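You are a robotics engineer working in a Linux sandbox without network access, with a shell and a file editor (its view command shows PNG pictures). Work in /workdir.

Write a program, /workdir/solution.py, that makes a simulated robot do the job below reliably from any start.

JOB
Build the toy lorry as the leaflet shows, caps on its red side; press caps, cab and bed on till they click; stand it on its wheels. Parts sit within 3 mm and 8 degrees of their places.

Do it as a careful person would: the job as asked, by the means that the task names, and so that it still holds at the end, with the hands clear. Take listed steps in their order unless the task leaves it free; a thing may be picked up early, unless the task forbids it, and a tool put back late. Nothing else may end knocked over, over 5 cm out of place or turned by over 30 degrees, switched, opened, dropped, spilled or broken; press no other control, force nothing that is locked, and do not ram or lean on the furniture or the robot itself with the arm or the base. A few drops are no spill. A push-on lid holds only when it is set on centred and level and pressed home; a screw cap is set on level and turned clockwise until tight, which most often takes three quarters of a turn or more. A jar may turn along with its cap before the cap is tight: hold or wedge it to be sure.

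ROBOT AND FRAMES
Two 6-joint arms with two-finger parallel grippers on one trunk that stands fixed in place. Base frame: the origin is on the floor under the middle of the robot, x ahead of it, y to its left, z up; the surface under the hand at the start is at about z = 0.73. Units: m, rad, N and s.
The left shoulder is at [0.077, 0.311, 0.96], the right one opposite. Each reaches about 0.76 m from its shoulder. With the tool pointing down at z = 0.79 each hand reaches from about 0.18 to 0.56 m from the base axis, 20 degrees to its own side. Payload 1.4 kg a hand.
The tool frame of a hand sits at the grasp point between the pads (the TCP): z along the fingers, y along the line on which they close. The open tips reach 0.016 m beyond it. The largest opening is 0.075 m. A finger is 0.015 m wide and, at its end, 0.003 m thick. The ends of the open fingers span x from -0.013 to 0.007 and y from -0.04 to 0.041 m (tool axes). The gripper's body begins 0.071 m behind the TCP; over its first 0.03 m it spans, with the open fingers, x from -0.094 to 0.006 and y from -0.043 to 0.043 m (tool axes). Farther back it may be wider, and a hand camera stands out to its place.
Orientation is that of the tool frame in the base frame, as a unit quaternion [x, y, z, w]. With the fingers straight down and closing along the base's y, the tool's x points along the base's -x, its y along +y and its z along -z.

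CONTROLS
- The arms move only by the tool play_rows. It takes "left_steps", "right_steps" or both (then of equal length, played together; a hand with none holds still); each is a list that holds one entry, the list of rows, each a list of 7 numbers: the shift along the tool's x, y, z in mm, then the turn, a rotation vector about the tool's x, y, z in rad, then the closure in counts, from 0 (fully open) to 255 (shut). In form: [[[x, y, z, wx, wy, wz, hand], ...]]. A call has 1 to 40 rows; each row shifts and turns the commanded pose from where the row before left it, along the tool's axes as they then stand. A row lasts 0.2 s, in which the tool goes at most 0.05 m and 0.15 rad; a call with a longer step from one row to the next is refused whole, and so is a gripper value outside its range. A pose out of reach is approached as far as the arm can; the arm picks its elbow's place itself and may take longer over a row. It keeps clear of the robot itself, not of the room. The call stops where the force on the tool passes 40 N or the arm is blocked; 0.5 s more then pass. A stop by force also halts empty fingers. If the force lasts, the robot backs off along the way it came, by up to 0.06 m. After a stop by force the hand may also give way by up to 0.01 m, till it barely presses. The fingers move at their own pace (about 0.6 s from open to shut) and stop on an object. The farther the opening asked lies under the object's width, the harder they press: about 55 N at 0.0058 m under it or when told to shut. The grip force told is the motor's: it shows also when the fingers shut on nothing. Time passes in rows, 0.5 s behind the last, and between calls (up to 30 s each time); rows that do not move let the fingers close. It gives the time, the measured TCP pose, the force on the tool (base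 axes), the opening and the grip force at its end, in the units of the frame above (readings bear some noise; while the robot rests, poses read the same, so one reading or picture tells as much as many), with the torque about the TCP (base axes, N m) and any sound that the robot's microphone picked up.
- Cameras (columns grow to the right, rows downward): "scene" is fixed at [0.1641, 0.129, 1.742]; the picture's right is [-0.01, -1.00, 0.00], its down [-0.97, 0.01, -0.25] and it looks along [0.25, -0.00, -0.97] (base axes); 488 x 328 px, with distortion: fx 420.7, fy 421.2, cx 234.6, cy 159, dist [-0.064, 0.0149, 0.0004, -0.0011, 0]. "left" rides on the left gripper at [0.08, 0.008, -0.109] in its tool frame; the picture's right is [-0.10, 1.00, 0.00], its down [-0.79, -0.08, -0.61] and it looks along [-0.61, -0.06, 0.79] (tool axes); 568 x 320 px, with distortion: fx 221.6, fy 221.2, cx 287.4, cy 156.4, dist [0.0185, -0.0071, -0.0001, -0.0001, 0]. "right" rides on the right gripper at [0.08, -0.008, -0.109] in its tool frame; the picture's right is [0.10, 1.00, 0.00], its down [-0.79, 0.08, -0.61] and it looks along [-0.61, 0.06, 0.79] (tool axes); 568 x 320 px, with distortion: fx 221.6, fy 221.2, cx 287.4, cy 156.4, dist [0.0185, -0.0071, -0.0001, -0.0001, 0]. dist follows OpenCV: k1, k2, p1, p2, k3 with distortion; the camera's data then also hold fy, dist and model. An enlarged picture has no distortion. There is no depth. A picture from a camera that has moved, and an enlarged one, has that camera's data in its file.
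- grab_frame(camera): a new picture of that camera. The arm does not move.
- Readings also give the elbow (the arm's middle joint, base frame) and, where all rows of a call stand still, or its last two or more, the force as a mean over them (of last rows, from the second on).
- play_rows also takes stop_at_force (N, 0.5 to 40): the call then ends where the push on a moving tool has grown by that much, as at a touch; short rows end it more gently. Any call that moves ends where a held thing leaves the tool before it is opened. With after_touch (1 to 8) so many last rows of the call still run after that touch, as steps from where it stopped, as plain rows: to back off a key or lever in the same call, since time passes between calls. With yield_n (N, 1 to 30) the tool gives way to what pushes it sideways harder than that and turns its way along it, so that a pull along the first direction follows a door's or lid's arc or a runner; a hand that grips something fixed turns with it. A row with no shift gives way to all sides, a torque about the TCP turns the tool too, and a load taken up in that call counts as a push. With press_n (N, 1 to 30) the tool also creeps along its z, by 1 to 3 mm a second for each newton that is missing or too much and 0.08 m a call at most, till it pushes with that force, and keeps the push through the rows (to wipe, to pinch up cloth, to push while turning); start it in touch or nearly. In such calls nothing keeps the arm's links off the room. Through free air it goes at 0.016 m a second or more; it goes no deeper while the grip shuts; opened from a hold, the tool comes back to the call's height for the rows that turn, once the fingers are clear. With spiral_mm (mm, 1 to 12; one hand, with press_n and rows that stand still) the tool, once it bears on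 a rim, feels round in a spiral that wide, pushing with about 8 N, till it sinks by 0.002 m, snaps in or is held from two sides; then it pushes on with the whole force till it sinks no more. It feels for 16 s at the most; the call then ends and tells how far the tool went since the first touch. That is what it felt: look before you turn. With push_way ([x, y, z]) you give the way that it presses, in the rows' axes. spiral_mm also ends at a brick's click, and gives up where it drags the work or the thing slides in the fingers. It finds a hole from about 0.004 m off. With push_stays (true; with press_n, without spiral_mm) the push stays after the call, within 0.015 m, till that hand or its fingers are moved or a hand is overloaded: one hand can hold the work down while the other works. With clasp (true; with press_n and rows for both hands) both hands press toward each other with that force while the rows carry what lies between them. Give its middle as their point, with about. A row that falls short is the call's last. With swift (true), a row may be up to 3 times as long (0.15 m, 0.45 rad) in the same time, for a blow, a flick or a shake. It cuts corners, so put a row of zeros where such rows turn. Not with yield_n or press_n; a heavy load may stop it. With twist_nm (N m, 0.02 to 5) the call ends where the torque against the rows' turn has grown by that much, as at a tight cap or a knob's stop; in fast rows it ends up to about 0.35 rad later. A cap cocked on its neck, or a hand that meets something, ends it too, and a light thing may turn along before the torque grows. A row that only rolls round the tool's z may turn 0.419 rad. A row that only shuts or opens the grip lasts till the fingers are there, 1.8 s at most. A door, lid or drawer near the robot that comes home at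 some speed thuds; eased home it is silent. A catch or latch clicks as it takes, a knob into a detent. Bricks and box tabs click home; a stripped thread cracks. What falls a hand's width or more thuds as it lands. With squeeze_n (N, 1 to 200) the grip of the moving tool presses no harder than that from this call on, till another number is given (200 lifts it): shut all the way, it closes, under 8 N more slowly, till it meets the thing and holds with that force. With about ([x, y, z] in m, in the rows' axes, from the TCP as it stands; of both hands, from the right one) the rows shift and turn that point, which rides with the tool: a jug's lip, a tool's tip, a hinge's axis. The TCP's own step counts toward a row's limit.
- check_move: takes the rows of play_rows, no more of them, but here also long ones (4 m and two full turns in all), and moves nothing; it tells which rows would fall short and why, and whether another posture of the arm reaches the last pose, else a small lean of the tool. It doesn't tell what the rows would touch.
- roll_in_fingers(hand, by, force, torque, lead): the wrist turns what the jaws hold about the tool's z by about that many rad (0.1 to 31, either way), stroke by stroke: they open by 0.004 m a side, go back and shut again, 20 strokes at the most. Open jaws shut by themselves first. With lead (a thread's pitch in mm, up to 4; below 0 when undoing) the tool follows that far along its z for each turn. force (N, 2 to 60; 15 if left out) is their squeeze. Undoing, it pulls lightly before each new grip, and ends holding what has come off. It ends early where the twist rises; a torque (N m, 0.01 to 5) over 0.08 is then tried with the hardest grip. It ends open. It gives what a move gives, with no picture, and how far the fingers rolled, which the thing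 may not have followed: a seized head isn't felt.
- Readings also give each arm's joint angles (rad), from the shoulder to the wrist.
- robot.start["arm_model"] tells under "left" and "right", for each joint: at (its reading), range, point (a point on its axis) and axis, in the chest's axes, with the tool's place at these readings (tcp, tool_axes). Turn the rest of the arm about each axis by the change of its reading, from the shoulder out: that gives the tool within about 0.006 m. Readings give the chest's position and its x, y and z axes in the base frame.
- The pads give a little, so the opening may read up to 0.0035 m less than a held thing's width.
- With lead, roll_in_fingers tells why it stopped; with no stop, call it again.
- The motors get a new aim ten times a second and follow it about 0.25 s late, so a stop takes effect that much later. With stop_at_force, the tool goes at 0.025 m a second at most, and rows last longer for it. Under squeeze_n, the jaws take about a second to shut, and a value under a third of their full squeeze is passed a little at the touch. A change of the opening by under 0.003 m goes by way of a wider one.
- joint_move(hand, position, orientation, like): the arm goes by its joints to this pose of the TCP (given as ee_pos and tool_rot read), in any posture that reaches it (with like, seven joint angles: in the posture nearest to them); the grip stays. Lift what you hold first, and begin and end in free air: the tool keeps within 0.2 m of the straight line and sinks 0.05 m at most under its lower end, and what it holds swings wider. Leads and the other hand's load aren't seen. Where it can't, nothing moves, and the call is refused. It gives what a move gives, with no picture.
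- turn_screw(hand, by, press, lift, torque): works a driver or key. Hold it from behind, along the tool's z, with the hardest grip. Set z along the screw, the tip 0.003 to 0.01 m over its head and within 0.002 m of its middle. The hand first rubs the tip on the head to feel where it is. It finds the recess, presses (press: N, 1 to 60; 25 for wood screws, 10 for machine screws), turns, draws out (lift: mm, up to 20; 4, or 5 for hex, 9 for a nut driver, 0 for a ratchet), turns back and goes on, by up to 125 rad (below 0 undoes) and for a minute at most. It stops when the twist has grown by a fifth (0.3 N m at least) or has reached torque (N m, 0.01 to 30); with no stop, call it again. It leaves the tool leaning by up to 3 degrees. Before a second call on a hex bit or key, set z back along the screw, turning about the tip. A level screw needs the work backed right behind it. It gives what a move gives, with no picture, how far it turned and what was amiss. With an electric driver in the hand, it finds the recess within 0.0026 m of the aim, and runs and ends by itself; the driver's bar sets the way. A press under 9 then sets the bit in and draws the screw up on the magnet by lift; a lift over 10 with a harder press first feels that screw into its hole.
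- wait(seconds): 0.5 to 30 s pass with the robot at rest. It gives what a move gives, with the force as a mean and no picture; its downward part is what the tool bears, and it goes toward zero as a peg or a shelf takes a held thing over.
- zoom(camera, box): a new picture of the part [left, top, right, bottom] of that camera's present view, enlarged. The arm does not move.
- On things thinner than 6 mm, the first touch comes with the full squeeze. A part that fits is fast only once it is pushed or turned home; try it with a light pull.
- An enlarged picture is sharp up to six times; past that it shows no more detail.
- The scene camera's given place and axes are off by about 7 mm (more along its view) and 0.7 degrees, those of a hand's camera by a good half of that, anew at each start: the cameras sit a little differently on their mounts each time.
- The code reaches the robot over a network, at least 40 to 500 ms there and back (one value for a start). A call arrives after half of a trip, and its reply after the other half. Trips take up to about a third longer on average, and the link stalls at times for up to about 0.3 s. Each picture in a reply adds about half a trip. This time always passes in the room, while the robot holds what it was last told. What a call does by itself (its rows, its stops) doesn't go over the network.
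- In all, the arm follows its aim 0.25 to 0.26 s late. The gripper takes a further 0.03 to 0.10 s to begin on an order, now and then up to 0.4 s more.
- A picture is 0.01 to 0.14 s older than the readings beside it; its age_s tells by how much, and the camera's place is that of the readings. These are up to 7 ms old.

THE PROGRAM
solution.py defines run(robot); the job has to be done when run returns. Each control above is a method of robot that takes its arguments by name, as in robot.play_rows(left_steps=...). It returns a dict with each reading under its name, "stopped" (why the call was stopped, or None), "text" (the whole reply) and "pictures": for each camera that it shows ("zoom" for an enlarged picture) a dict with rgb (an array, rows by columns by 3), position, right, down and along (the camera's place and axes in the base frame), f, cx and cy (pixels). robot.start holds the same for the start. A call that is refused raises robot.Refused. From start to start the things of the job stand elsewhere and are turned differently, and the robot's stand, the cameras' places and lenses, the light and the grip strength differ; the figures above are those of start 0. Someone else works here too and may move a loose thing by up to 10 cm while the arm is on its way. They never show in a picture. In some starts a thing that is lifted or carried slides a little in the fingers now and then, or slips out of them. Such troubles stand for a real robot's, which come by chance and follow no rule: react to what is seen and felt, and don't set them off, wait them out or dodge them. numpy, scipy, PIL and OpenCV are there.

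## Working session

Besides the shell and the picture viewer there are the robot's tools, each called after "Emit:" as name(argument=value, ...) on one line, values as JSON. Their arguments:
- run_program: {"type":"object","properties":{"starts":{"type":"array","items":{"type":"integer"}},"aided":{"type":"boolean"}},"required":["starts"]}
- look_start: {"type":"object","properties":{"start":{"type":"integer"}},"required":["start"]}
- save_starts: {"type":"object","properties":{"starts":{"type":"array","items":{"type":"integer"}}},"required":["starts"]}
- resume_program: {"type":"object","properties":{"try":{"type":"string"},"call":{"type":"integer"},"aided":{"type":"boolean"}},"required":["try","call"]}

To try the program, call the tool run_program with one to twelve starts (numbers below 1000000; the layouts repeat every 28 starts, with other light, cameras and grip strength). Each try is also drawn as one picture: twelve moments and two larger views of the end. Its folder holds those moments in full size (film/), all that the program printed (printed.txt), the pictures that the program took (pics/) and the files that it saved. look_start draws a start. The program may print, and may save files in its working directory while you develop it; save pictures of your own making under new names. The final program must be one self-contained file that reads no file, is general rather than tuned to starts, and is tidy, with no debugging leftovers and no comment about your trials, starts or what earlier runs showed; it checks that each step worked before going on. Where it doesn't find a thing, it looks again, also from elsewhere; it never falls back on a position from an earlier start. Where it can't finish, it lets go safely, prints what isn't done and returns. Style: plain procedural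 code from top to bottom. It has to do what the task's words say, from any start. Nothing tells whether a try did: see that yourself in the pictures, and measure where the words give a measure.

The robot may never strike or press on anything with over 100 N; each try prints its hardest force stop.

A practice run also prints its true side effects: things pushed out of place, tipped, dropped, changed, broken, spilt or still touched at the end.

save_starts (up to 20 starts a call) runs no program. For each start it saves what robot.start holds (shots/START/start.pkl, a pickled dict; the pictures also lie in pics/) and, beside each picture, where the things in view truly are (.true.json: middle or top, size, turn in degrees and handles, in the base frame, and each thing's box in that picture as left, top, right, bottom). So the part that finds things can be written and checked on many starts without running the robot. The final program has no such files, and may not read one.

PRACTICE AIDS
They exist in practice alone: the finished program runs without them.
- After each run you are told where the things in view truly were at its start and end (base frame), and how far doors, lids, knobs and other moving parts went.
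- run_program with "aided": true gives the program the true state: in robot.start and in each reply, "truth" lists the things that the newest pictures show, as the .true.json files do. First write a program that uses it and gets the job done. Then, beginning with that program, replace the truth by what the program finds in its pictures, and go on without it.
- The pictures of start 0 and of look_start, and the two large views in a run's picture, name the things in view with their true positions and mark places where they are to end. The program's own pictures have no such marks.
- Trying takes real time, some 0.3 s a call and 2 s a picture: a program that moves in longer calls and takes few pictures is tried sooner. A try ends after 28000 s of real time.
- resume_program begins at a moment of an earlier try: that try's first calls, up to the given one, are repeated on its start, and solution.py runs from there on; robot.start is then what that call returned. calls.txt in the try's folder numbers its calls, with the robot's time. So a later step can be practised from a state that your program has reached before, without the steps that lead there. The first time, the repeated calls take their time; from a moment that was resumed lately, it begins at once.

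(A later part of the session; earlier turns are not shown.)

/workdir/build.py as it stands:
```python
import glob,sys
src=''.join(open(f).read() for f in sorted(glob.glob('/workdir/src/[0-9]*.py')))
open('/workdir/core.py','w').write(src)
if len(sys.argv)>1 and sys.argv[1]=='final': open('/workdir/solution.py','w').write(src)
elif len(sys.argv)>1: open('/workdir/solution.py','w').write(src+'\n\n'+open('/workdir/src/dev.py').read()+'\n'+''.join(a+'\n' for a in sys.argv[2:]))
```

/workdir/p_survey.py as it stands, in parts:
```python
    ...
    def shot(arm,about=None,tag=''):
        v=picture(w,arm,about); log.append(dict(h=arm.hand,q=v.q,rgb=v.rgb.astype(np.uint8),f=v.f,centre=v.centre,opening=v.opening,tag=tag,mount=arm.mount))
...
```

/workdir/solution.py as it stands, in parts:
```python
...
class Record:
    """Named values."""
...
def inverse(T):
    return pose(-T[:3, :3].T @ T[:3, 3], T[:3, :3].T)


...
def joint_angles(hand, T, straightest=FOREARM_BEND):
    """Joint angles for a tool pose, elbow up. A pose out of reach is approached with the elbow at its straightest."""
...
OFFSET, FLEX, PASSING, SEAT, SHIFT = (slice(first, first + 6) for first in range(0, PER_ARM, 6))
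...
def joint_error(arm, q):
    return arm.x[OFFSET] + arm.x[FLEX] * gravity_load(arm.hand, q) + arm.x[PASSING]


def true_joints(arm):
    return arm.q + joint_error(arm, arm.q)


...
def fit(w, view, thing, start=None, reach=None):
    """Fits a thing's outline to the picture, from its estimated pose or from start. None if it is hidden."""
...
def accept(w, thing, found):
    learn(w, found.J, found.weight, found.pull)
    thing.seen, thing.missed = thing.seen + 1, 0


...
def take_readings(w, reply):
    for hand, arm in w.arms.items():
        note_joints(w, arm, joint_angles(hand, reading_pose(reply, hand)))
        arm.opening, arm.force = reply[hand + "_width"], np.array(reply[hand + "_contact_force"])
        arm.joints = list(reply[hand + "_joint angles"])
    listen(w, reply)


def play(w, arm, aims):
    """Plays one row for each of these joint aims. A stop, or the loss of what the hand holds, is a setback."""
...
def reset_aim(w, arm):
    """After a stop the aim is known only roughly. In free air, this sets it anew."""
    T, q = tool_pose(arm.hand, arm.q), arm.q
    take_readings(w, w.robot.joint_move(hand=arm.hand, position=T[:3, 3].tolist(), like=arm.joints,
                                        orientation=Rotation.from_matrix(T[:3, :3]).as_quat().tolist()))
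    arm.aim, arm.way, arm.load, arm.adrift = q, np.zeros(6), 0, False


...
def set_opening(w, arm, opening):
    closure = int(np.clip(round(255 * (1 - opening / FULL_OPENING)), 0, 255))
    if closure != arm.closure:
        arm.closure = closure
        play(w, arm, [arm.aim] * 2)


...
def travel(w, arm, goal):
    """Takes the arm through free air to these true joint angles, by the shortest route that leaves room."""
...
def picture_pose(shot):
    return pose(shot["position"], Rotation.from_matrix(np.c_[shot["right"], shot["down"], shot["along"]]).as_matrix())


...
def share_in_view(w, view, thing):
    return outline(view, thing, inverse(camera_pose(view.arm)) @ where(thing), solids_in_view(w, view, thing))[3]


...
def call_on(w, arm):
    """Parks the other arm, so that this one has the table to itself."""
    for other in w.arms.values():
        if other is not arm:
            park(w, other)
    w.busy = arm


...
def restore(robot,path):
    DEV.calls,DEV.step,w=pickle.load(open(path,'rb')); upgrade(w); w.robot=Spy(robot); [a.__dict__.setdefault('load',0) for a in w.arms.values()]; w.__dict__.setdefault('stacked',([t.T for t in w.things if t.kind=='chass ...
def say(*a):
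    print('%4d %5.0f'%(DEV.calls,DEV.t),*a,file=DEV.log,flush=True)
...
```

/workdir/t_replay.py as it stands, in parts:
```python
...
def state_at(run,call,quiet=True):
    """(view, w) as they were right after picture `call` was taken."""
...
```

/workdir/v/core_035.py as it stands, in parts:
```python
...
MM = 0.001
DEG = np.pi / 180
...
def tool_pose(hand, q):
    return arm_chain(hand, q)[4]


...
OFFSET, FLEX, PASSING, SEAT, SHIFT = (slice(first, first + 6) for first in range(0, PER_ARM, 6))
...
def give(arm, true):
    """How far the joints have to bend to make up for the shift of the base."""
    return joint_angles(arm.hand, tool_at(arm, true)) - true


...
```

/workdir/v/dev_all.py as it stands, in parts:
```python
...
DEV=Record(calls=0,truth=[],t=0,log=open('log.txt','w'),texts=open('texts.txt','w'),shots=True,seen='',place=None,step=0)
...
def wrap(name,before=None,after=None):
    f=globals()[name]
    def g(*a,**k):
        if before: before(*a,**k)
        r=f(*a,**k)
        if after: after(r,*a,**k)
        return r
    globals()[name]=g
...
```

```bash
cd /workdir && sed -n 5,22p runs/035_start23/log.txt | cut -c1-220; echo; sed -n 220,240p runs/035_start15/log.txt | cut -c1-220; echo; grep -n -B12 -A6 "STOPPED" runs/035_start24/log.txt | cut -c1-220 | head -60; python3 - <<'EOF'
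import numpy as np
np.set_printoptions(precision=1,suppress=True,linewidth=220)
M=np.loadtxt('/workdir/runs/035_start23/moves.txt')
for m in M[(M[:,0]>=316)&(M[:,0]<=330)]:
    print(int(m[0]),int(m[2]),'q0',m[4:10]*57.3,'aim-q0',(m[22:28]-m[4:10])*1e3,'dq',(m[28:34]-m[4:10])*1e3,'a-q',(m[22:28]-m[28:34])*1e3,m[34:37])
EOF
```

```text
  57    81 STEP 1 bring_near cpu 18
  57    81 MOVE cost 19.2 ('spacer', 'table') cpu 11
  57    81 PICK spacer left [534.7 113.2 729.9] up [-0. -0.  1.] dir 0 gripcost 14.0 w11
  60   105 UNEXPECTED view
  61   105 NOTICED spacer [576.8 -51.   -0.1] [-0. -0.  1.] 16 (1.0, 0.12, 1.0)
  61   105  at lean 22 q [-13.  75.  27.  69.  20. -12.] | jig+0.74/3.0 cha+0.52/3.7 axl-0.41/2.5 axl-0.35/5.3 spa-0.50/1.1 spa+0.89/3.8
  62   105  check False tool z 78 | axl-0.02/4.5 spa-0.09/1.7
  64   109  check False tool z 45 | axl-0.16/3.1 spa-0.10/1.9
  64   109 SETBACK the spacer does not show under the fingers
  65   111  push 0 F [-0.5 -0.2 -0.4] at 
  67   114 STEP 2 fit_on_axle wheel 0 0.0 cpu 43
  67   114 MOVE cost 3.0 ('wheel', 'axle') cpu 4
  67   114 PICK wheel left [410.7 178.6 730. ] up [ 0. -0.  1.] dir 0 gripcost 0.0 w52
  69   132 STOPPED stopped in row 24 (left hand): the arm was blocked; the commanded pose is now the measured one
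  69   132 SETBACK stopped in row 24 (left hand): the arm was blocked; the commanded pose is now the measured one
  69   132 MOVE cost 3.0 ('wheel', 'axle') cpu 4
  69   132 PICK wheel left [410.7 178.6 730. ] up [ 0. -0.  1.] dir 0 gripcost 0.0 w52
  72   140  at lean 20 q [-16.  31. 106.  33.  15.  42.] | whe+1.00/1.4 jig+1.00/0.4 whe+0.96/1.2 whe+1.00/1.4 axl+0.88/0.3 axl+1.00/0.1 cap+0.83/0.5 spa+0.75/1.0

 362   520 STEP 12 fit_on_axle cap 1 0.1015 cpu 82
 362   520 MOVE cost 19.1 ('cap', 'table') cpu 2
 362   520 PICK cap right [603.5 -93.  730. ] up [-0. -0.  1.] dir 0 gripcost 0.0 w12
 366   534 NUDGED cab [ 3.1  5.1 -1.2  0.1  0.3  0.7] 0.97/5.2 -> 0.98/1.4
 366   534  at lean 45 q [ 12.  76.  31.  54. -39. -56.] | cab+0.62/1.6 bed+0.79/2.0 jig+0.90/1.4 whe+0.81/2.7 cha+0.71/0.6 cap+1.00/2.6 whe+0.75/2.1
 367   534 NUDGED cap [ 2.3 -0.1  2.1 -0.1 -0.2 -0.1] 0.91/6.2 -> 0.90/0.7
 367   534  check True tool z 64 | cap+0.90/0.7
 369   537  check True tool z 40 | cap+0.73/3.6
 371   539  check True tool z 16 | cap+0.76/0.5
 373   543  settled 2 [ 1.4  0.5 -0.3]
 374   543  check True tool z 19 | cap-0.25/4.0
 375   544  settled 1 [ 0.4 -1.9  0.3]
 378   548 SLID cap [-8.1 -0.1  3.2  0.4  0.8 -0.4] 0.97/3.4 -> 0.91/2.0
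 378   548  held 10.6 [-7.8 -0.1  2.9] [ 0.3  0.8 -0.4] (0.91, 2.02, 0.35)
 378   548 PUT cap on table
 379   554 STOPPED stopped in row 23 (right hand): the arm was blocked; the commanded pose is now the measured one
 379   554 SETBACK stopped in row 23 (right hand): the arm was blocked; the commanded pose is now the measured one
 379   554 PUT cap on table
 380   556 STOPPED stopped in row 5 (right hand): the held thing left the tool; the commanded pose is now the measured one
 380   556 SETBACK the cap has slipped out of the fingers
 385   566 NOTICED cap [349.8 -21.4  -0. ] [0. 0. 1.] 1 (1.0, 0.02, 1.0)

157- 436   652  check True tool z 32 | spa+0.90/0.5
158- 438   653  check True tool z 24 | spa+0.99/1.2
159- 440   656  settled 2 [0.3 0.5 0.9]
160- 441   656  check True tool z 19 | spa+0.97/1.2
161- 441   656  settled 0 [-0.3  1.1  0.4]
162- 444   659  held 9.9 [-1.  -0.1 -0.7] [-0.   0.3  0. ] (1.0, 1.18, 0.4)
163- 444   659 PUT spacer on axle
164- 446   663  at lean 30 q [-43.  51.  48.  51.  10.  11.] | cab+0.57/0.9 bed-0.09/0.1 axl-0.48/2.3 cap+1.00/0.1 cap+1.00/0.5
165- 449   666  in h62 miss [ -7.8   4.  -13.5]  err[ 2.1 -4.3 -1.4] tilt2/4 | bed-0.00/0.2 axl-0.54/2.0 cap+1.00/0.8 spa+1.00/0.1
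166- 451   668  in h51 miss [-12.9   5.6 -22.5]  err[ 3.6 -6.  -2.2] tilt4/6 | bed-0.00/0.1 axl-0.52/0.7 cap+1.00/1.8 spa+1.00/0.1
167- 453   671  in h45 miss [-14.2   6.7 -27.5]  err[ 5.  -6.2 -3.1] tilt4/7 | bed-0.00/0.1 axl-0.58/1.1 cap+1.00/1.5 spa+1.00/0.1
168- 457   679  settled 4 [-11.4   7.5 -21.1]
169: 458   682 STOPPED stopped in row 9 (left hand): the arm was blocked (hand on something outside); the commanded pose is now the measured one
170- 458   682 SETBACK stopped in row 9 (left hand): the arm was blocked (hand on something outside); the commanded pose is now the measured one
171- 459   683  push 0 F [-1.   2.   1.9] at [-11.6 -17.4 147.9]
172- 460   684 PUT spacer on table
173- 463   688  at lean 30 q [-46.  28. 120.   2.   1.  -4.] | cab+0.66/0.7 cha+0.91/0.7 jig+1.00/1.3 whe+0.95/1.0 cap+0.83/0.2 spa+0.89/0.3
174- 466   690  in h32 miss [ 1.  -2.   1.8]  | spa+1.00/0.4
175- 468   692  in h10 miss [0.4 0.5 0.3]  | spa+1.00/0.5
--
337- 702  1000 STEP 14 fit_on_deck cab cpu 204
338- 702  1000 MOVE cost 2.5 ('cab', 'chassis') cpu 0
339- 702  1000 PICK cab right [ 261.2 -335.3  730. ] up [-0. -0.  1.] dir 828 gripcost 0.0 w46
340- 706  1010  at lean 10 q [  -5.   -4.  140.   49.  -12. -100.] | cab+0.45/1.0 bed+1.00/0.6 cha+1.00/0.8 jig+1.00/0.6 whe-0.57/4.9
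341- 707  1010  check True tool z 118 | cab+0.50/1.1
342- 709  1013  check True tool z 84 | cab+0.52/0.7
343- 711  1016  check True tool z 41 | cab+0.56/0.8
344- 714  1019  settled 3 [0.1 0.3 0.7]
345- 715  1019  check True tool z 37 | cab+0.55/0.7
346- 715  1019  settled 0 [ 1.2 -1.4  0.2]
347- 718  1023  held 45.3 [1.3 0.  0.5] [-0.2  0.2 -0. ] (1.0, 1.46, 0.9)
348- 718  1023 PUT cab on chassis
349: 719  1026 STOPPED stopped in row 10 (right hand): the held thing left the tool; the commanded pose is now the measured one
350- 719  1026 SETBACK the cab has slipped out of the fingers
351- 722  1029 NOTICED cab [ 403.7 -220.8    0. ] [ 0. -0.  1.] 1 (0.77, 0.1, 1.0)
352- 731  1044 NOTICED cab [ 394.9 -220.7   -0. ] [ 0. -0.  1.] 1 (0.75, 0.17, 1.0)
353- 734  1044 NOTICED cab [ 394.3 -219.1   -0. ] [0. 0. 1.] 1 (0.77, 0.61, 0.76)
354- 737  1048 NOTICED cab [ 402.8 -223.    -0. ] [ 0. -0.  1.] 1 (0.79, 0.04, 1.0)
355- 738  1048 SEARCHED cab 1 calls 19 bed80(549,-245) cha109(298,-1) jig136(449,-41) lea0(625,-11 up[0. 1. 0.]) cab3(403,-221)
318 7 q0 [ 54.6  46.8  77.3  52.7  -0.1 -61.8] aim-q0 [  37.6   47.5   71.1 -118.3  -15.    -9.7] dq [  24.4   41.6   43.9 -107.7    1.4   -7.4] a-q [ 13.2   5.8  27.2 -10.5 -16.4  -2.3] [-0.4  0.6  0.2]
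320 6 q0 [ 56.   49.7  78.7  47.2  -0.2 -62.3] aim-q0 [ -6.7  34.3  85.  -83.7 -11.5  -1.4] dq [-12.   25.2  59.5 -74.5   4.2  -1.1] a-q [  5.3   9.1  25.5  -9.2 -15.7  -0.4] [0.  0.8 1.2]
322 2 q0 [ 55.3  51.7  81.1  43.6  -0.3 -62.4] aim-q0 [  8.9  10.6  50.6 -36.6   5.8   7.3] dq [  0.5  -5.9  17.5 -14.3   7.2   6.1] a-q [  8.3  16.5  33.2 -22.2  -1.4   1.2] [-0.5 -0.6  4.3]
323 2 q0 [ 55.3  51.3  82.1  42.8   0.1 -62. ] aim-q0 [ 11.4  32.  -11.6 -23.5  -9.   -8.8] dq [  1.2  12.1 -24.8   6.8  -2.4  -2.2] a-q [ 10.3  19.9  13.3 -30.3  -6.6  -6.6] [-2.3 -2.2  4.3]
324 2 q0 [ 55.4  52.   80.7  43.2  -0.  -62.2] aim-q0 [ 12.4  23.4  28.9 -37.5  -7.8  -8.4] dq [ 3.2  3.5 -5.6 -0.   2.   0.4] a-q [  9.2  19.9  34.4 -37.4  -9.8  -8.8] [-1.  -0.5  4.5]
325 2 q0 [ 55.5  52.2  80.4  43.2   0.1 -62.1] aim-q0 [  8.4  20.   53.6 -44.2 -13.  -11.1] dq [  0.3  -3.4  10.  -12.7   1.7   0.2] a-q [  8.1  23.4  43.6 -31.5 -14.7 -11.2] [-0.6  0.9  8.5]
327 3 q0 [ 55.6  52.5  79.9  43.1  -0.1 -62.3] aim-q0 [ -4.5 -21.   86.2 -50.2 -12.4 -11.6] dq [ -2.  -19.9  37.8 -30.    5.3  -4.6] a-q [ -2.5  -1.   48.5 -20.2 -17.7  -7. ] [-0.1  2.1  5.4]
328 2 q0 [ 55.4  51.4  82.1  41.4   0.3 -62.5] aim-q0 [ -3.1  31.3  -5.2  20.4 -24.6   5.3] dq [ -1.9  10.5 -21.   22.9  -5.1   4.5] a-q [ -1.3  20.8  15.8  -2.4 -19.5   0.7] [-2.2 -0.3  3.6]
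329 2 q0 [ 55.3  52.   80.9  42.7  -0.  -62.3] aim-q0 [  4.7  24.1  28.2  -8.3 -21.4  -7.4] dq [ -0.6   5.1 -10.1   9.2  -3.9  -2.1] a-q [  5.3  19.   38.3 -17.5 -17.5  -5.3] [-1.4  0.2  5.2]
330 2 q0 [ 55.3  52.3  80.3  43.2  -0.3 -62.4] aim-q0 [  7.3 -14.9  60.1 -28.6   2.5  -5.7] dq [  0.7 -11.3  19.1 -18.2   7.3  -2.4] a-q [  6.7  -3.6  41.  -10.4  -4.8  -3.4] [1.1 1.3 4.3]
```

```bash
cd /workdir && grep -A22 "^69 play_rows" runs/035_start23/texts.txt | grep -v right_; grep -A22 "^68 play_rows" runs/035_start23/texts.txt | grep  left_; grep -A22 "^379 play_rows" runs/035_start15/texts.txt | grep -v left_;  grep -A22 "^377 play_rows" runs/035_start15/texts.txt | grep right_; grep -h "blocked" runs/0*/texts.txt | sed 's/row [0-9]*//' | sort | uniq -c; grep -c "blocked;" runs/0*/texts.txt | grep -v ":0"
```

```text
69 play_rows {} t: 132.5
left_ee_pos: [0.3801, 0.196, 0.7788]
left_tool_rot: [0.125, 0.989, -0.018, 0.074]
left_contact_force: [0.5, 0.8, -0.5]
left_moment: [-0.02, 0.01, 0.0]
left_width: 0.0701
left_grip_force: 0.0
left_joint angles: [0.302, 0.527, 0.0, 1.998, 0.463, 1.56, 0.052]
left_elbow: [0.2061, 0.254, 1.1881]
left joints allow a turn about the tool's z of: [2.094, -2.094]
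chest position: [0.0, -0.0001, 0.9601]
chest axes: [[1.0, 0.0, 0.0], [0.0, 1.0, 0.0], [0.0, 0.0, 1.0]]
stops so far: 1
stopped in row 24 (left hand): the arm was blocked; the commanded pose is now the measured one
70 play_rows {} t: 139.0
left_ee_pos: [0.5424, 0.1266, 0.7888]
left_tool_rot: [0.013, 0.985, -0.17, 0.012]
left_contact_force: [-2.6, 0.2, -0.1]
left_mean force: [1.51, -0.43, -0.63]
left_moment: [-0.03, -0.04, -0.04]
left_width: 0.0701
left_grip_force: 0.1
left_joint angles: [0.223, 1.333, 0.0, 0.485, 1.223, 1.241, 0.215]
left_elbow: [0.3298, 0.2391, 1.022]
379 play_rows {} t: 554.5
right_ee_pos: [0.3554, -0.0343, 0.7629]
right_tool_rot: [-0.387, 0.861, 0.137, 0.302]
right_contact_force: [-1.0, -1.1, -0.9]
right_mean force: [0.01, -0.38, -0.38]
right_moment: [0.03, -0.01, 0.0]
right_width: 0.0102
right_grip_force: 57.6
right_joint angles: [0.709, 0.504, 0.0, 2.313, -0.347, 1.484, -0.105]
right_elbow: [0.1721, -0.2039, 1.1911]
right joints allow a turn about the tool's z of: [2.269, -1.92]
chest position: [0.0, -0.0001, 0.96]
chest axes: [[1.0, 0.0, 0.0], [0.0, 1.0, 0.0], [0.0, 0.0, 1.0]]
stops so far: 1
right_ee_pos: [0.6194, -0.0977, 0.7861]
right_tool_rot: [-0.574, 0.73, 0.242, 0.282]
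right_contact_force: [1.1, -0.2, -1.2]
right_moment: [0.02, 0.01, 0.0]
right_width: 0.0106
right_grip_force: 57.8
right_joint angles: [0.218, 1.384, 0.0, 0.442, 0.949, 0.887, -0.983]
right_elbow: [0.3331, -0.2402, 1.009]
      1 stopped in  (left hand): the arm was blocked (hand on something outside); the commanded pose is now the measured one
      7 stopped in  (left hand): the arm was blocked; the commanded pose is now the measured one
      3 stopped in  (right hand): the arm was blocked; the commanded pose is now the measured one
runs/017_start9/texts.txt:1
runs/021_start10/texts.txt:1
runs/031_start23/texts.txt:4
runs/035_start15/texts.txt:1
runs/035_start23/texts.txt:3
```

```bash
cd /workdir && cat > v/a_blk.py <<'EOF'
import sys
exec(open('/workdir/t_replay.py').read())
np.set_printoptions(precision=1,suppress=True,linewidth=220)
run,call=sys.argv[1],int(sys.argv[2])
def _p(w,arm,aims):
    if DEV.calls+1+ (len(aims)-1)//40>=call and DEV.calls<call:
        print('calls',DEV.calls,'q',arm.q/DEG,'aim',arm.aim/DEG,'x',arm.x[OFFSET]/DEG,arm.x[SHIFT]/MM)
        for k,a in enumerate(aims[:75]): print(k%40+1,a/DEG,'give',give(arm,a+arm.x[OFFSET])/DEG,tool_pose(arm.hand,a)[:3,3]/MM)
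wrap('play',_p)
state_at(run,call)
EOF
export OMP_NUM_THREADS=1; CORE=/workdir/v/core_035.py python3 v/a_blk.py 035_start23 69 | tail -76 | head -76;  CORE=/workdir/v/core_035.py python3 v/a_blk.py 035_start15 379 | head -40
```

```text
calls 68 q [-12.8  76.7  27.1  70.5  18.8 -12.2] aim [-12.6  76.4  27.1  70.5  18.8 -12. ] x [-1.1  0.5 -1.1 -5.8 -1.8 -0.5] [-29.4   4.5   0.8]
1 [-12.6  72.7  26.9  74.3  18.8 -12. ] give [ -0.3 -14.6  28.4 -13.9  -0.1  -0.3] [539.3 128.8 824.9]
2 [-12.6  69.   26.7  78.   18.8 -12. ] give [ -0.3 -14.7  28.2 -13.5  -0.1  -0.3] [532.7 130.3 858.3]
3 [-12.6  65.2  26.5  81.8  18.8 -12. ] give [ -0.3 -14.8  27.9 -13.2  -0.1  -0.3] [524.  132.2 891.2]
4 [-12.8  63.7  29.   80.6  18.2 -11.7] give [ -0.3 -14.   26.2 -12.3  -0.1  -0.3] [522.8 133.  892.5]
5 [-13.   62.2  31.5  79.4  17.5 -11.4] give [ -0.3 -13.3  24.6 -11.5  -0.1  -0.3] [521.4 133.8 893.8]
6 [-13.1  60.7  33.9  78.2  16.9 -11. ] give [ -0.3 -12.6  23.2 -10.7  -0.1  -0.3] [519.8 134.7 895. ]
7 [-13.3  59.2  36.4  77.   16.3 -10.7] give [ -0.3 -12.   21.9 -10.   -0.1  -0.3] [518.  135.7 896.1]
8 [-13.5  57.7  38.8  75.8  15.7 -10.4] give [ -0.4 -11.4  20.7  -9.4  -0.1  -0.4] [516.  136.7 897.2]
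9 [-13.6  56.2  41.3  74.6  15.1 -10.1] give [ -0.4 -10.9  19.6  -8.8  -0.1  -0.4] [513.8 137.8 898.2]
10 [-13.9  53.9  45.   72.8  14.1  -9.6] give [ -0.4 -10.2  18.1  -8.   -0.1  -0.4] [510.1 139.6 899.5]
11 [-14.1  51.7  48.7  71.   13.2  -9.2] give [-0.4 -9.6 16.8 -7.3 -0.1 -0.4] [506.  141.5 900.6]
12 [-14.4  49.4  52.3  69.2  12.3  -8.7] give [-0.4 -9.1 15.6 -6.6 -0.1 -0.4] [501.5 143.6 901.6]
13 [-14.6  47.2  56.   67.4  11.4  -8.2] give [-0.5 -8.6 14.6 -6.1 -0.1 -0.4] [496.5 145.9 902.3]
14 [-15.   44.1  61.   65.   10.1  -7.6] give [-0.5 -8.1 13.4 -5.4 -0.1 -0.5] [489.2 149.2 902.9]
15 [-15.3  41.1  65.9  62.7   8.9  -7. ] give [-0.5 -7.6 12.3 -4.8 -0.1 -0.5] [481.3 152.8 903.1]
16 [-15.6  38.1  70.8  60.3   7.7  -6.3] give [-0.6 -7.3 11.4 -4.2 -0.2 -0.5] [472.6 156.7 902.9]
17 [-16.1  33.6  78.2  56.7   5.8  -5.4] give [-0.6 -6.8 10.3 -3.5 -0.2 -0.6] [458.5 163.1 901.8]
18 [-16.6  29.1  85.5  53.1   3.9  -4.5] give [-0.7 -6.5  9.4 -2.9 -0.2 -0.6] [443.1 170.2 899.7]
19 [-17.1  24.6  92.9  49.5   2.1  -3.5] give [-0.8 -6.3  8.6 -2.3 -0.3 -0.7] [426.4 178.1 896.5]
20 [-17.6  20.1 100.3  45.9   0.2  -2.6] give [-0.8 -6.1  7.9 -1.8 -0.3 -0.8] [408.6 186.6 892.2]
21 [-17.6  23.7 103.9  39.1   0.2  -2.6] give [-0.8 -5.9  8.1 -2.2 -0.3 -0.8] [411.1 185.8 855.8]
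22 [-17.6  27.3 107.6  32.2   0.2  -2.6] give [-0.8 -5.5  8.2 -2.6 -0.3 -0.8] [409.6 186.3 820. ]
23 [-17.6  30.9 111.3  25.4   0.2  -2.6] give [-0.8 -5.1  8.2 -3.1 -0.3 -0.8] [404.2 188.  785.5]
24 [-17.6  30.9 111.3  25.4   0.2  -2.6] give [-0.8 -5.1  8.2 -3.1 -0.3 -0.8] [404.2 188.  785.5]
Setback: stopped in row 24 (left hand): the arm was blocked; the commanded pose is now the measured one.
calls 378 q [ 12.4  79.   25.5  54.3 -39.2 -56.5] aim [ 12.4  78.6  25.5  54.4 -38.8 -56.3] x [-0.3  1.1 -1.9 -4.6  0.5  2.5] [-28.5  -0.9   5.2]
1 [ 12.4  77.1  27.6  53.7 -38.8 -56.3] give [  0.5 -14.4  27.7 -13.6   0.2   0.6] [620.2 -99.4 795.3]
2 [ 12.4  75.6  29.7  53.1 -38.8 -56.3] give [  0.5 -13.8  26.2 -12.8   0.2   0.6] [618.6 -99.8 799. ]
3 [ 12.4  74.2  31.8  52.4 -38.8 -56.3] give [  0.5 -13.1  24.9 -12.1   0.2   0.6] [ 616.8 -100.1  802.7]
4 [ 12.4  72.7  33.9  51.8 -38.8 -56.3] give [  0.5 -12.5  23.6 -11.5   0.3   0.6] [ 614.9 -100.6  806.3]
5 [ 12.4  71.3  36.   51.1 -38.8 -56.3] give [  0.6 -12.   22.5 -10.8   0.3   0.6] [ 612.7 -101.   809.9]
6 [ 12.4  69.8  38.1  50.5 -38.8 -56.3] give [  0.6 -11.5  21.4 -10.3   0.3   0.6] [ 610.4 -101.5  813.5]
7 [ 12.4  67.6  41.3  49.5 -38.8 -56.3] give [  0.6 -10.8  19.9  -9.5   0.3   0.6] [ 606.6 -102.4  818.7]
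8 [ 12.4  65.4  44.4  48.5 -38.8 -56.3] give [  0.6 -10.2  18.5  -8.7   0.3   0.6] [ 602.3 -103.3  823.8]
9 [ 12.4  63.2  47.6  47.5 -38.8 -56.3] give [ 0.6 -9.7 17.3 -8.1  0.3  0.6] [ 597.6 -104.4  828.7]
10 [ 12.4  61.   50.7  46.6 -38.8 -56.3] give [ 0.6 -9.2 16.3 -7.5  0.3  0.6] [ 592.5 -105.5  833.4]
11 [ 12.4  58.1  54.9  45.2 -38.8 -56.3] give [ 0.6 -8.6 15.  -6.8  0.3  0.7] [ 585.1 -107.1  839.5]
12 [ 12.4  55.2  59.1  43.9 -38.8 -56.3] give [ 0.6 -8.1 13.9 -6.1  0.3  0.7] [ 577.  -108.9  845.2]
13 [ 12.4  52.2  63.3  42.6 -38.8 -56.3] give [ 0.6 -7.7 12.9 -5.6  0.3  0.7] [ 568.3 -110.8  850.6]
14 [ 14.4  50.5  68.1  38.2 -36.4 -52.7] give [ 0.7 -7.3 12.  -5.2  0.3  0.8] [558.7 -99.1 842.3]
15 [ 16.4  48.8  72.9  33.8 -33.9 -49.1] give [ 0.9 -6.9 11.2 -4.8  0.4  0.9] [548.1 -87.9 834.5]
16 [ 20.5  45.4  82.4  24.9 -29.  -41.8] give [ 1.1 -6.2  9.8 -4.2  0.6  1.1] [524.2 -67.7 820. ]
17 [ 24.6  41.9  92.   16.  -24.1 -34.5] give [ 1.4 -5.6  8.7 -3.6  0.8  1.3] [497.1 -50.6 807.2]
18 [ 28.6  38.5 101.5   7.2 -19.2 -27.3] give [ 1.8 -5.1  7.8 -3.1  1.1  1.5] [467.4 -37.1 796.4]
19 [ 32.7  35.1 111.1  -1.7 -14.3 -20. ] give [ 2.1 -4.7  6.9 -2.6  1.4  1.7] [435.6 -27.7 787.6]
20 [ 36.7  31.6 120.7 -10.6  -9.4 -12.7] give [ 2.6 -4.4  6.2 -2.1  1.8  1.9] [402.4 -22.6 781.2]
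21 [ 40.8  28.2 130.2 -19.4  -4.5  -5.5] give [ 3.1 -4.1  5.5 -1.5  2.2  2.1] [368.7 -22.  777.2]
22 [ 40.8  28.2 130.2 -19.4  -4.5  -5.5] give [ 3.1 -4.1  5.5 -1.5  2.2  2.1] [368.7 -22.  777.2]
23 [ 40.8  28.2 130.2 -19.4  -4.5  -5.5] give [ 3.1 -4.1  5.5 -1.5  2.2  2.1] [368.7 -22.  777.2]
Setback: stopped in row 23 (right hand): the arm was blocked; the commanded pose is now the measured one.Traceback (most recent call last):
  File "/workdir/v/a_blk.py", line 10, in <module>
    state_at(run,call)
    ~~~~~~~~^^^^^^^^^^
  File "<string>", line 46, in state_at
AttributeError: 'Record' object has no attribute 'before'
```

```bash
cd /workdir && cat > v/probe4.py <<'EOF'
import copy
def series(w,arm,tag,n=14):
    views=[]
    for k in range(n):
        r=w.robot.zoom(camera=arm.hand,box=[0,0,568,320]); shot=r['pictures']['zoom']
        if tag=='first' and k==0: say(r['text'],{a:b for a,b in shot.items() if a!='rgb'},list(r))
        q=joint_angles(arm.hand,picture_pose(shot)@inverse(arm.mount))
        views.append(Record(arm=arm,q=q,rgb=(shot['rgb']*arm.gains).astype(np.float32),f=shot['f'],centre=np.array([shot['cx'],shot['cy']])-0.5,opening=arm.opening))
    t0=DEV.t; take_readings(w,w.robot.wait(seconds=0.5)); dt=(DEV.t-t0-0.5)/(n+1)
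    r=w.robot; w.robot=None; out=[]; last=np.zeros(6)
    for k in range(n)[::-1]:
        view,v=copy.deepcopy((views[k],w)); a=view.arm; a.q=view.q; a.x[PASSING]=last; rows=a.rows[PASSING]; v.P[rows,rows]+=np.array([.005,.03,.03,.03,.005,.005])**2; s=0
        for kind in ('wheel','jig','chassis','cab','bed','axle'):
            for t in [t for t in v.things if t.kind==kind]:
                if share_in_view(v,view,t)<0.4: continue
                fo=fit(v,view,t); fo=fo and fit(v,view,t,fo.pose,8)
                if fo and fo.support>0.75: accept(v,t,fo); s+=1
        last=a.x[PASSING].copy()
        out.append('   %.2f a-q %s extra %s n%d'%(dt*(k+1),(arm.aim-view.q)[1:4]/DEG,last[1:4]/DEG,s))
    w.robot=r; say(tag,'q',arm.q/DEG,'give',give(arm,true_joints(arm))[1:4]/DEG,'\n'+'\n'.join(out[::-1]))
def run(robot):
    w=restore(robot,'/workdir/runs/035_start23/w0057.pkl'); arm=w.arms['left']
    call_on(w,arm); set_opening(w,arm,0.0)
    def post(q3): return np.array([-18,50-0.49*(q3-33),q3,158-q3-50+0.49*(q3-33),0,0])*DEG
    def go(a,b,rows,still=0):
        try: play(w,arm,list(np.linspace(a,b,rows+1)[1:])+[b]*still)
        except Setback as e: reset_aim(w,arm)
    def rest(): take_readings(w,w.robot.wait(seconds=6))
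    travel(w,arm,post(80)+joint_error(arm,post(80))); go(arm.aim,post(80),1); rest(); series(w,arm,'first',3)
    for rows in (6,15,30):
        go(arm.aim,post(30),12); rest(); go(arm.aim,post(80),rows); series(w,arm,'back in %d rows'%rows)
    go(arm.aim,post(45),12); rest(); go(arm.aim,post(80),5); series(w,arm,'from 45 in 5 rows',8)
    go(arm.aim,post(120),6); rest(); go(arm.aim,post(80),5); series(w,arm,'from 120 in 5 rows',8)
    go(arm.aim,post(30),12); rest(); go(arm.aim,post(80),6,10); series(w,arm,'back in 6 rows + 10 still',8)
EOF
python3 build.py dev && cat v/probe4.py >> solution.py
```

```text
(no output)
```

Emit:
resume_program(try="035_start23", call=57, aided=true)

```text
start 23: the program ran to its end; ended at 211 s after 98 calls; force stops 0; side effects: none; picture: runs/036_start23/film.png
truly, at the start (base frame, m): lorry chassis middle [0.489, -0.263, 0.742], turned 3.0 degrees; steel axle middle [0.5, 0.115, 0.799], turned -90.0 degrees; toy wheel middle [0.329, -0.135, 0.737], turned 101.0 degrees; short spacer middle [0.397, 0.455, 0.737], turned -79.0 degrees; toy wheel middle [0.321, 0.226, 0.737], turned 160.0 degrees; short spacer middle [0.226, 0.191, 0.737], turned -114.0 degrees; steel axle middle [0.5, 0.005, 0.799], turned -90.0 degrees; toy wheel middle [0.556, 0.288, 0.737], turned 69.0 degrees; short spacer middle [0.535, 0.113, 0.737], turned 130.0 degrees; toy wheel middle [0.411, 0.178, 0.737], turned 94.0 degrees; short spacer middle [0.579, -0.056, 0.737], turned -19.0 degrees; red cap middle [0.282, -0.205, 0.737], turned -157.0 degrees; red cap middle [0.416, -0.127, 0.737], turned 47.0 degrees; lorry cab middle [0.409, -0.429, 0.755], turned -63.0 degrees; load bed middle [0.302, -0.302, 0.744],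 turned 81.0 degrees
truly, at the end (base frame, m): lorry chassis middle [0.489, -0.263, 0.742], turned 3.0 degrees; steel axle middle [0.5, 0.115, 0.799], turned -90.0 degrees; toy wheel middle [0.329, -0.135, 0.737], turned 101.0 degrees; short spacer middle [0.397, 0.455, 0.737], turned -79.0 degrees; toy wheel middle [0.321, 0.226, 0.737], turned 160.0 degrees; short spacer middle [0.226, 0.191, 0.737], turned -114.0 degrees; steel axle middle [0.5, 0.005, 0.799], turned -90.0 degrees; toy wheel middle [0.556, 0.288, 0.737], turned 69.0 degrees; short spacer middle [0.535, 0.113, 0.737], turned 130.0 degrees; toy wheel middle [0.411, 0.178, 0.737], turned 94.0 degrees; short spacer middle [0.579, -0.056, 0.737], turned -19.0 degrees; red cap middle [0.416, -0.127, 0.737], turned 47.0 degrees; lorry cab middle [0.409, -0.429, 0.755], turned -63.0 degrees; load bed middle [0.302, -0.302, 0.744], turned 81.0 degrees; leaflet middle [0.735, 0.045, 0.863], turned -87.0 degrees
```

```bash
cd /workdir && cat runs/036*/log.txt | cut -c1-600
```

```text
  61    93 1.00 times; it has an f, cx and cy of its own {'position': array([0.4, 0.2, 1. ]), 'right': array([0.4, 0.9, 0. ]), 'down': array([ 0.5, -0.2,  0.9]), 'along': array([ 0.8, -0.3, -0.5]), 'f': 222.1, 'cx': 287.2, 'cy': 155.7, 'age_s': 0.024} ['stopped', 'text', '1.00 times; it has an f, cx and cy of its own', 'truth', 'pictures']
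  64    95 first q [-17.8  27.   79.8  51.3   0.3   0.2] give [-6.5  9.8 -3.2] 
   0.35 a-q [-0.   0.3 -0.4] extra [ 0.   0.1 -0.1] n4
   0.70 a-q [-0.   0.3 -0.4] extra [-0.   0.1 -0.1] n4
   1.05 a-q [ 0.   0.3 -0.4] extra [ 0.   0.1 -0.1] n4
  67   107 STOPPED stopped in row 6 (left hand): the arm was blocked; the commanded pose is now the measured one
  67   107 SETBACK stopped in row 6 (left hand): the arm was blocked; the commanded pose is now the measured one
  83   113 back in 6 rows q [-17.8  25.4  83.1  48.5   0.3   0.1] give [-6.4  9.4 -3. ] 
   0.27 a-q [-0.1 -0.7 -0.7] extra [-0.2  6.   0.1] n5
   0.53 a-q [-0.1 -1.6 -0.6] extra [-0.2  4.6  0.2] n5
   0.80 a-q [-0.2 -0.8 -0.7] extra [-0.2  3.4  0. ] n5
   1.07 a-q [-0.1 -1.  -0.6] extra [-0.   1.9 -0.2] n4
   1.33 a-q [-0.1 -1.  -0.7] extra [-0.1  0.8 -0.4] n4
   1.60 a-q [-0.2 -0.4 -0.7] extra [-0.   0.3 -0.3] n4
   1.87 a-q [-0.2 -0.4 -0.7] extra [-0.   0.3 -0.2] n4
   2.13 a-q [-0.2 -0.4 -0.7] extra [-0.1  0.4 -0.4] n4
   2.40 a-q [-0.2 -0.4 -0.7] extra [-0.1  0.4 -0.3] n4
   2.67 a-q [-0.2 -0.4 -0.7] extra [-0.1  0.4 -0.4] n4
   2.93 a-q [-0.2 -0.4 -0.7] extra [-0.1  0.4 -0.3] n4
   3.20 a-q [-0.2 -0.4 -0.7] extra [-0.1  0.3 -0.3] n4
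   3.47 a-q [-0.2 -0.3 -0.7] extra [-0.   0.3 -0.3] n4
   3.73 a-q [-0.2 -0.3 -0.7] extra [ 0.   0.2 -0.2] n4
 101   134 back in 15 rows q [-17.9  27.9  80.9  51.3   0.3   0.2] give [-6.5  9.8 -3.3] 
   0.26 a-q [-1.  -1.3 -0.4] extra [-0.2  1.3  0.1] n5
   0.52 a-q [-1.  -1.2 -0.4] extra [-0.2  0.5  0. ] n5
   0.78 a-q [-1.  -0.9 -0.4] extra [-0.1  0.1  0.1] n5
   1.04 a-q [-1.  -0.9 -0.4] extra [-0.2  0.1  0.2] n5
   1.30 a-q [-1.  -0.9 -0.4] extra [-0.1 -0.1  0.3] n5
   1.56 a-q [-1.  -0.9 -0.3] extra [-0.1 -0.1  0.3] n5
   1.82 a-q [-1.  -0.9 -0.4] extra [-0.  -0.2  0.3] n5
   2.08 a-q [-1.  -0.9 -0.4] extra [-0.1 -0.   0.2] n5
   2.34 a-q [-1.  -0.9 -0.3] extra [-0.1 -0.   0.2] n5
   2.60 a-q [-1.  -0.9 -0.4] extra [-0.1  0.1  0.2] n5
   2.86 a-q [-1.  -0.9 -0.4] extra [-0.1  0.   0.2] n5
   3.12 a-q [-1.  -0.9 -0.4] extra [-0.1  0.   0.2] n5
   3.38 a-q [-1.  -0.9 -0.4] extra [-0.1  0.   0.1] n5
   3.64 a-q [-1.  -0.9 -0.3] extra [-0.1  0.   0.2] n5
 119   159 back in 30 rows q [-17.9  27.8  79.7  51.3   0.2   0.2] give [-6.5  9.8 -3.3] 
   0.27 a-q [-1.   0.6 -0.5] extra [ 0.1 -0.1  0.1] n4
   0.53 a-q [-1.   0.6 -0.5] extra [ 0.1 -0.1  0.1] n4
   0.80 a-q [-1.   0.6 -0.5] extra [ 0.1 -0.1  0.1] n4
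   1.07 a-q [-1.   0.6 -0.5] extra [ 0.1 -0.  -0. ] n4
   1.33 a-q [-1.   0.6 -0.5] extra [ 0.1 -0.1  0. ] n4
   1.60 a-q [-1.   0.6 -0.5] extra [ 0.1 -0.1  0.1] n4
   1.87 a-q [-1.   0.6 -0.5] extra [ 0.1 -0.  -0. ] n4
   2.13 a-q [-1.   0.6 -0.5] extra [ 0.1 -0.1 -0. ] n4
   2.40 a-q [-1.   0.6 -0.5] extra [ 0.1 -0.1  0. ] n4
   2.67 a-q [-1.   0.6 -0.5] extra [ 0.1 -0.   0. ] n4
   2.93 a-q [-1.   0.6 -0.5] extra [ 0.1 -0.1  0.1] n4
   3.20 a-q [-1.   0.6 -0.5] extra [ 0.1 -0.1  0.1] n4
   3.47 a-q [-1.   0.6 -0.5] extra [ 0.1 -0.1  0.1] n4
   3.73 a-q [-1.   0.6 -0.5] extra [ 0.  0. -0.] n4
 131   177 from 45 in 5 rows q [-17.9  27.8  81.4  51.2   0.2   0.3] give [-6.4  9.7 -3.3] 
   0.28 a-q [-0.9 -1.3 -0.3] extra [-0.1  0.5  0.2] n5
   0.56 a-q [-0.9 -1.6 -0.3] extra [-0.1  0.1  0.2] n5
   0.83 a-q [-0.9 -1.3 -0.2] extra [-0.2  0.2  0.1] n5
   1.11 a-q [-0.9 -1.3 -0.2] extra [-0.1  0.1  0.1] n5
   1.39 a-q [-0.9 -1.3 -0.2] extra [-0.2  0.1  0.1] n5
   1.67 a-q [-0.9 -1.3 -0.2] extra [-0.2  0.2  0. ] n5
   1.94 a-q [-0.9 -1.3 -0.2] extra [-0.1  0.   0.2] n5
   2.22 a-q [-0.9 -1.3 -0.2] extra [-0.1  0.   0.2] n5
 143   192 from 120 in 5 rows q [-17.9  26.1  80.9  50.6   0.3   0.2] give [-6.5  9.6 -3.1] 
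   0.28 a-q [ 0.8 -0.8  0.2] extra [-0.3  0.5 -0.4] n4
   0.56 a-q [ 0.8 -0.8  0.2] extra [-0.3  0.6 -0.4] n4
   0.83 a-q [ 0.8 -0.8  0.2] extra [-0.2  0.5 -0.3] n4
   1.11 a-q [ 0.8 -0.8  0.2] extra [-0.2  0.4 -0.3] n4
   1.39 a-q [ 0.8 -0.8  0.2] extra [-0.2  0.4 -0.3] n4
   1.67 a-q [ 0.8 -0.8  0.2] extra [-0.2  0.5 -0.3] n4
   1.94 a-q [ 0.8 -0.8  0.2] extra [-0.2  0.5 -0.4] n4
   2.22 a-q [ 0.8 -0.8  0.2] extra [-0.1  0.2 -0.2] n4
 155   211 back in 6 rows + 10 still q [-17.9  25.9  81.1  50.2   0.3   0.2] give [-6.5  9.6 -3.1] 
   0.28 a-q [ 1.  -1.3  0.7] extra [ 0.   0.4 -0.3] n4
   0.56 a-q [ 1.  -1.   0.7] extra [ 0.1  0.3 -0.5] n4
   0.83 a-q [ 1.  -1.   0.7] extra [ 0.1  0.2 -0.4] n4
   1.11 a-q [ 1.  -1.   0.7] extra [ 0.2  0.1 -0.3] n4
   1.39 a-q [ 1.  -0.9  0.7] extra [ 0.3 -0.  -0.2] n4
   1.67 a-q [ 1.  -0.9  0.7] extra [ 0.3 -0.1 -0.2] n4
   1.94 a-q [ 1.  -0.9  0.7] extra [ 0.3 -0.1 -0.1] n4
   2.22 a-q [ 1.  -0.9  0.7] extra [ 0.2 -0.1 -0.1] n4
```

```bash
cd /workdir && ls && wc -l src/*.py
```

```text
__pycache__
an1.py
an2.py
an3.py
build.py
core.py
kin0.py
lib.py
meas.py
mont.py
p_a.py
p_b.py
p_c.py
p_stiff.py
p_survey.py
pics
runs
shots
solution.py
src
src_bak1
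src_bak2
src_bak3
src_bak4
src_bak5
src_bak6
start0
t_cal.py
t_col.py
t_dense.py
t_det.py
t_dim.py
t_err.py
t_fing.py
t_fing2.py
t_fric.py
t_lag.py
t_lag2.py
t_list.py
t_lorry.py
t_m.py
t_model.py
t_off.py
t_plan.py
t_rect.py
t_replay.py
t_stand.py
t_stat.py
t_stiff.py
t_true.py
t_why.py
v
   153 src/10_geometry.py
    95 src/20_shapes.py
   216 src/30_filter.py
   199 src/40_vision.py
   133 src/50_motion.py
   124 src/55_room.py
   339 src/60_looking.py
   135 src/65_survey.py
   312 src/70_planning.py
   220 src/80_handling.py
   210 src/90_run.py
   152 src/dev.py
  2288 total
```

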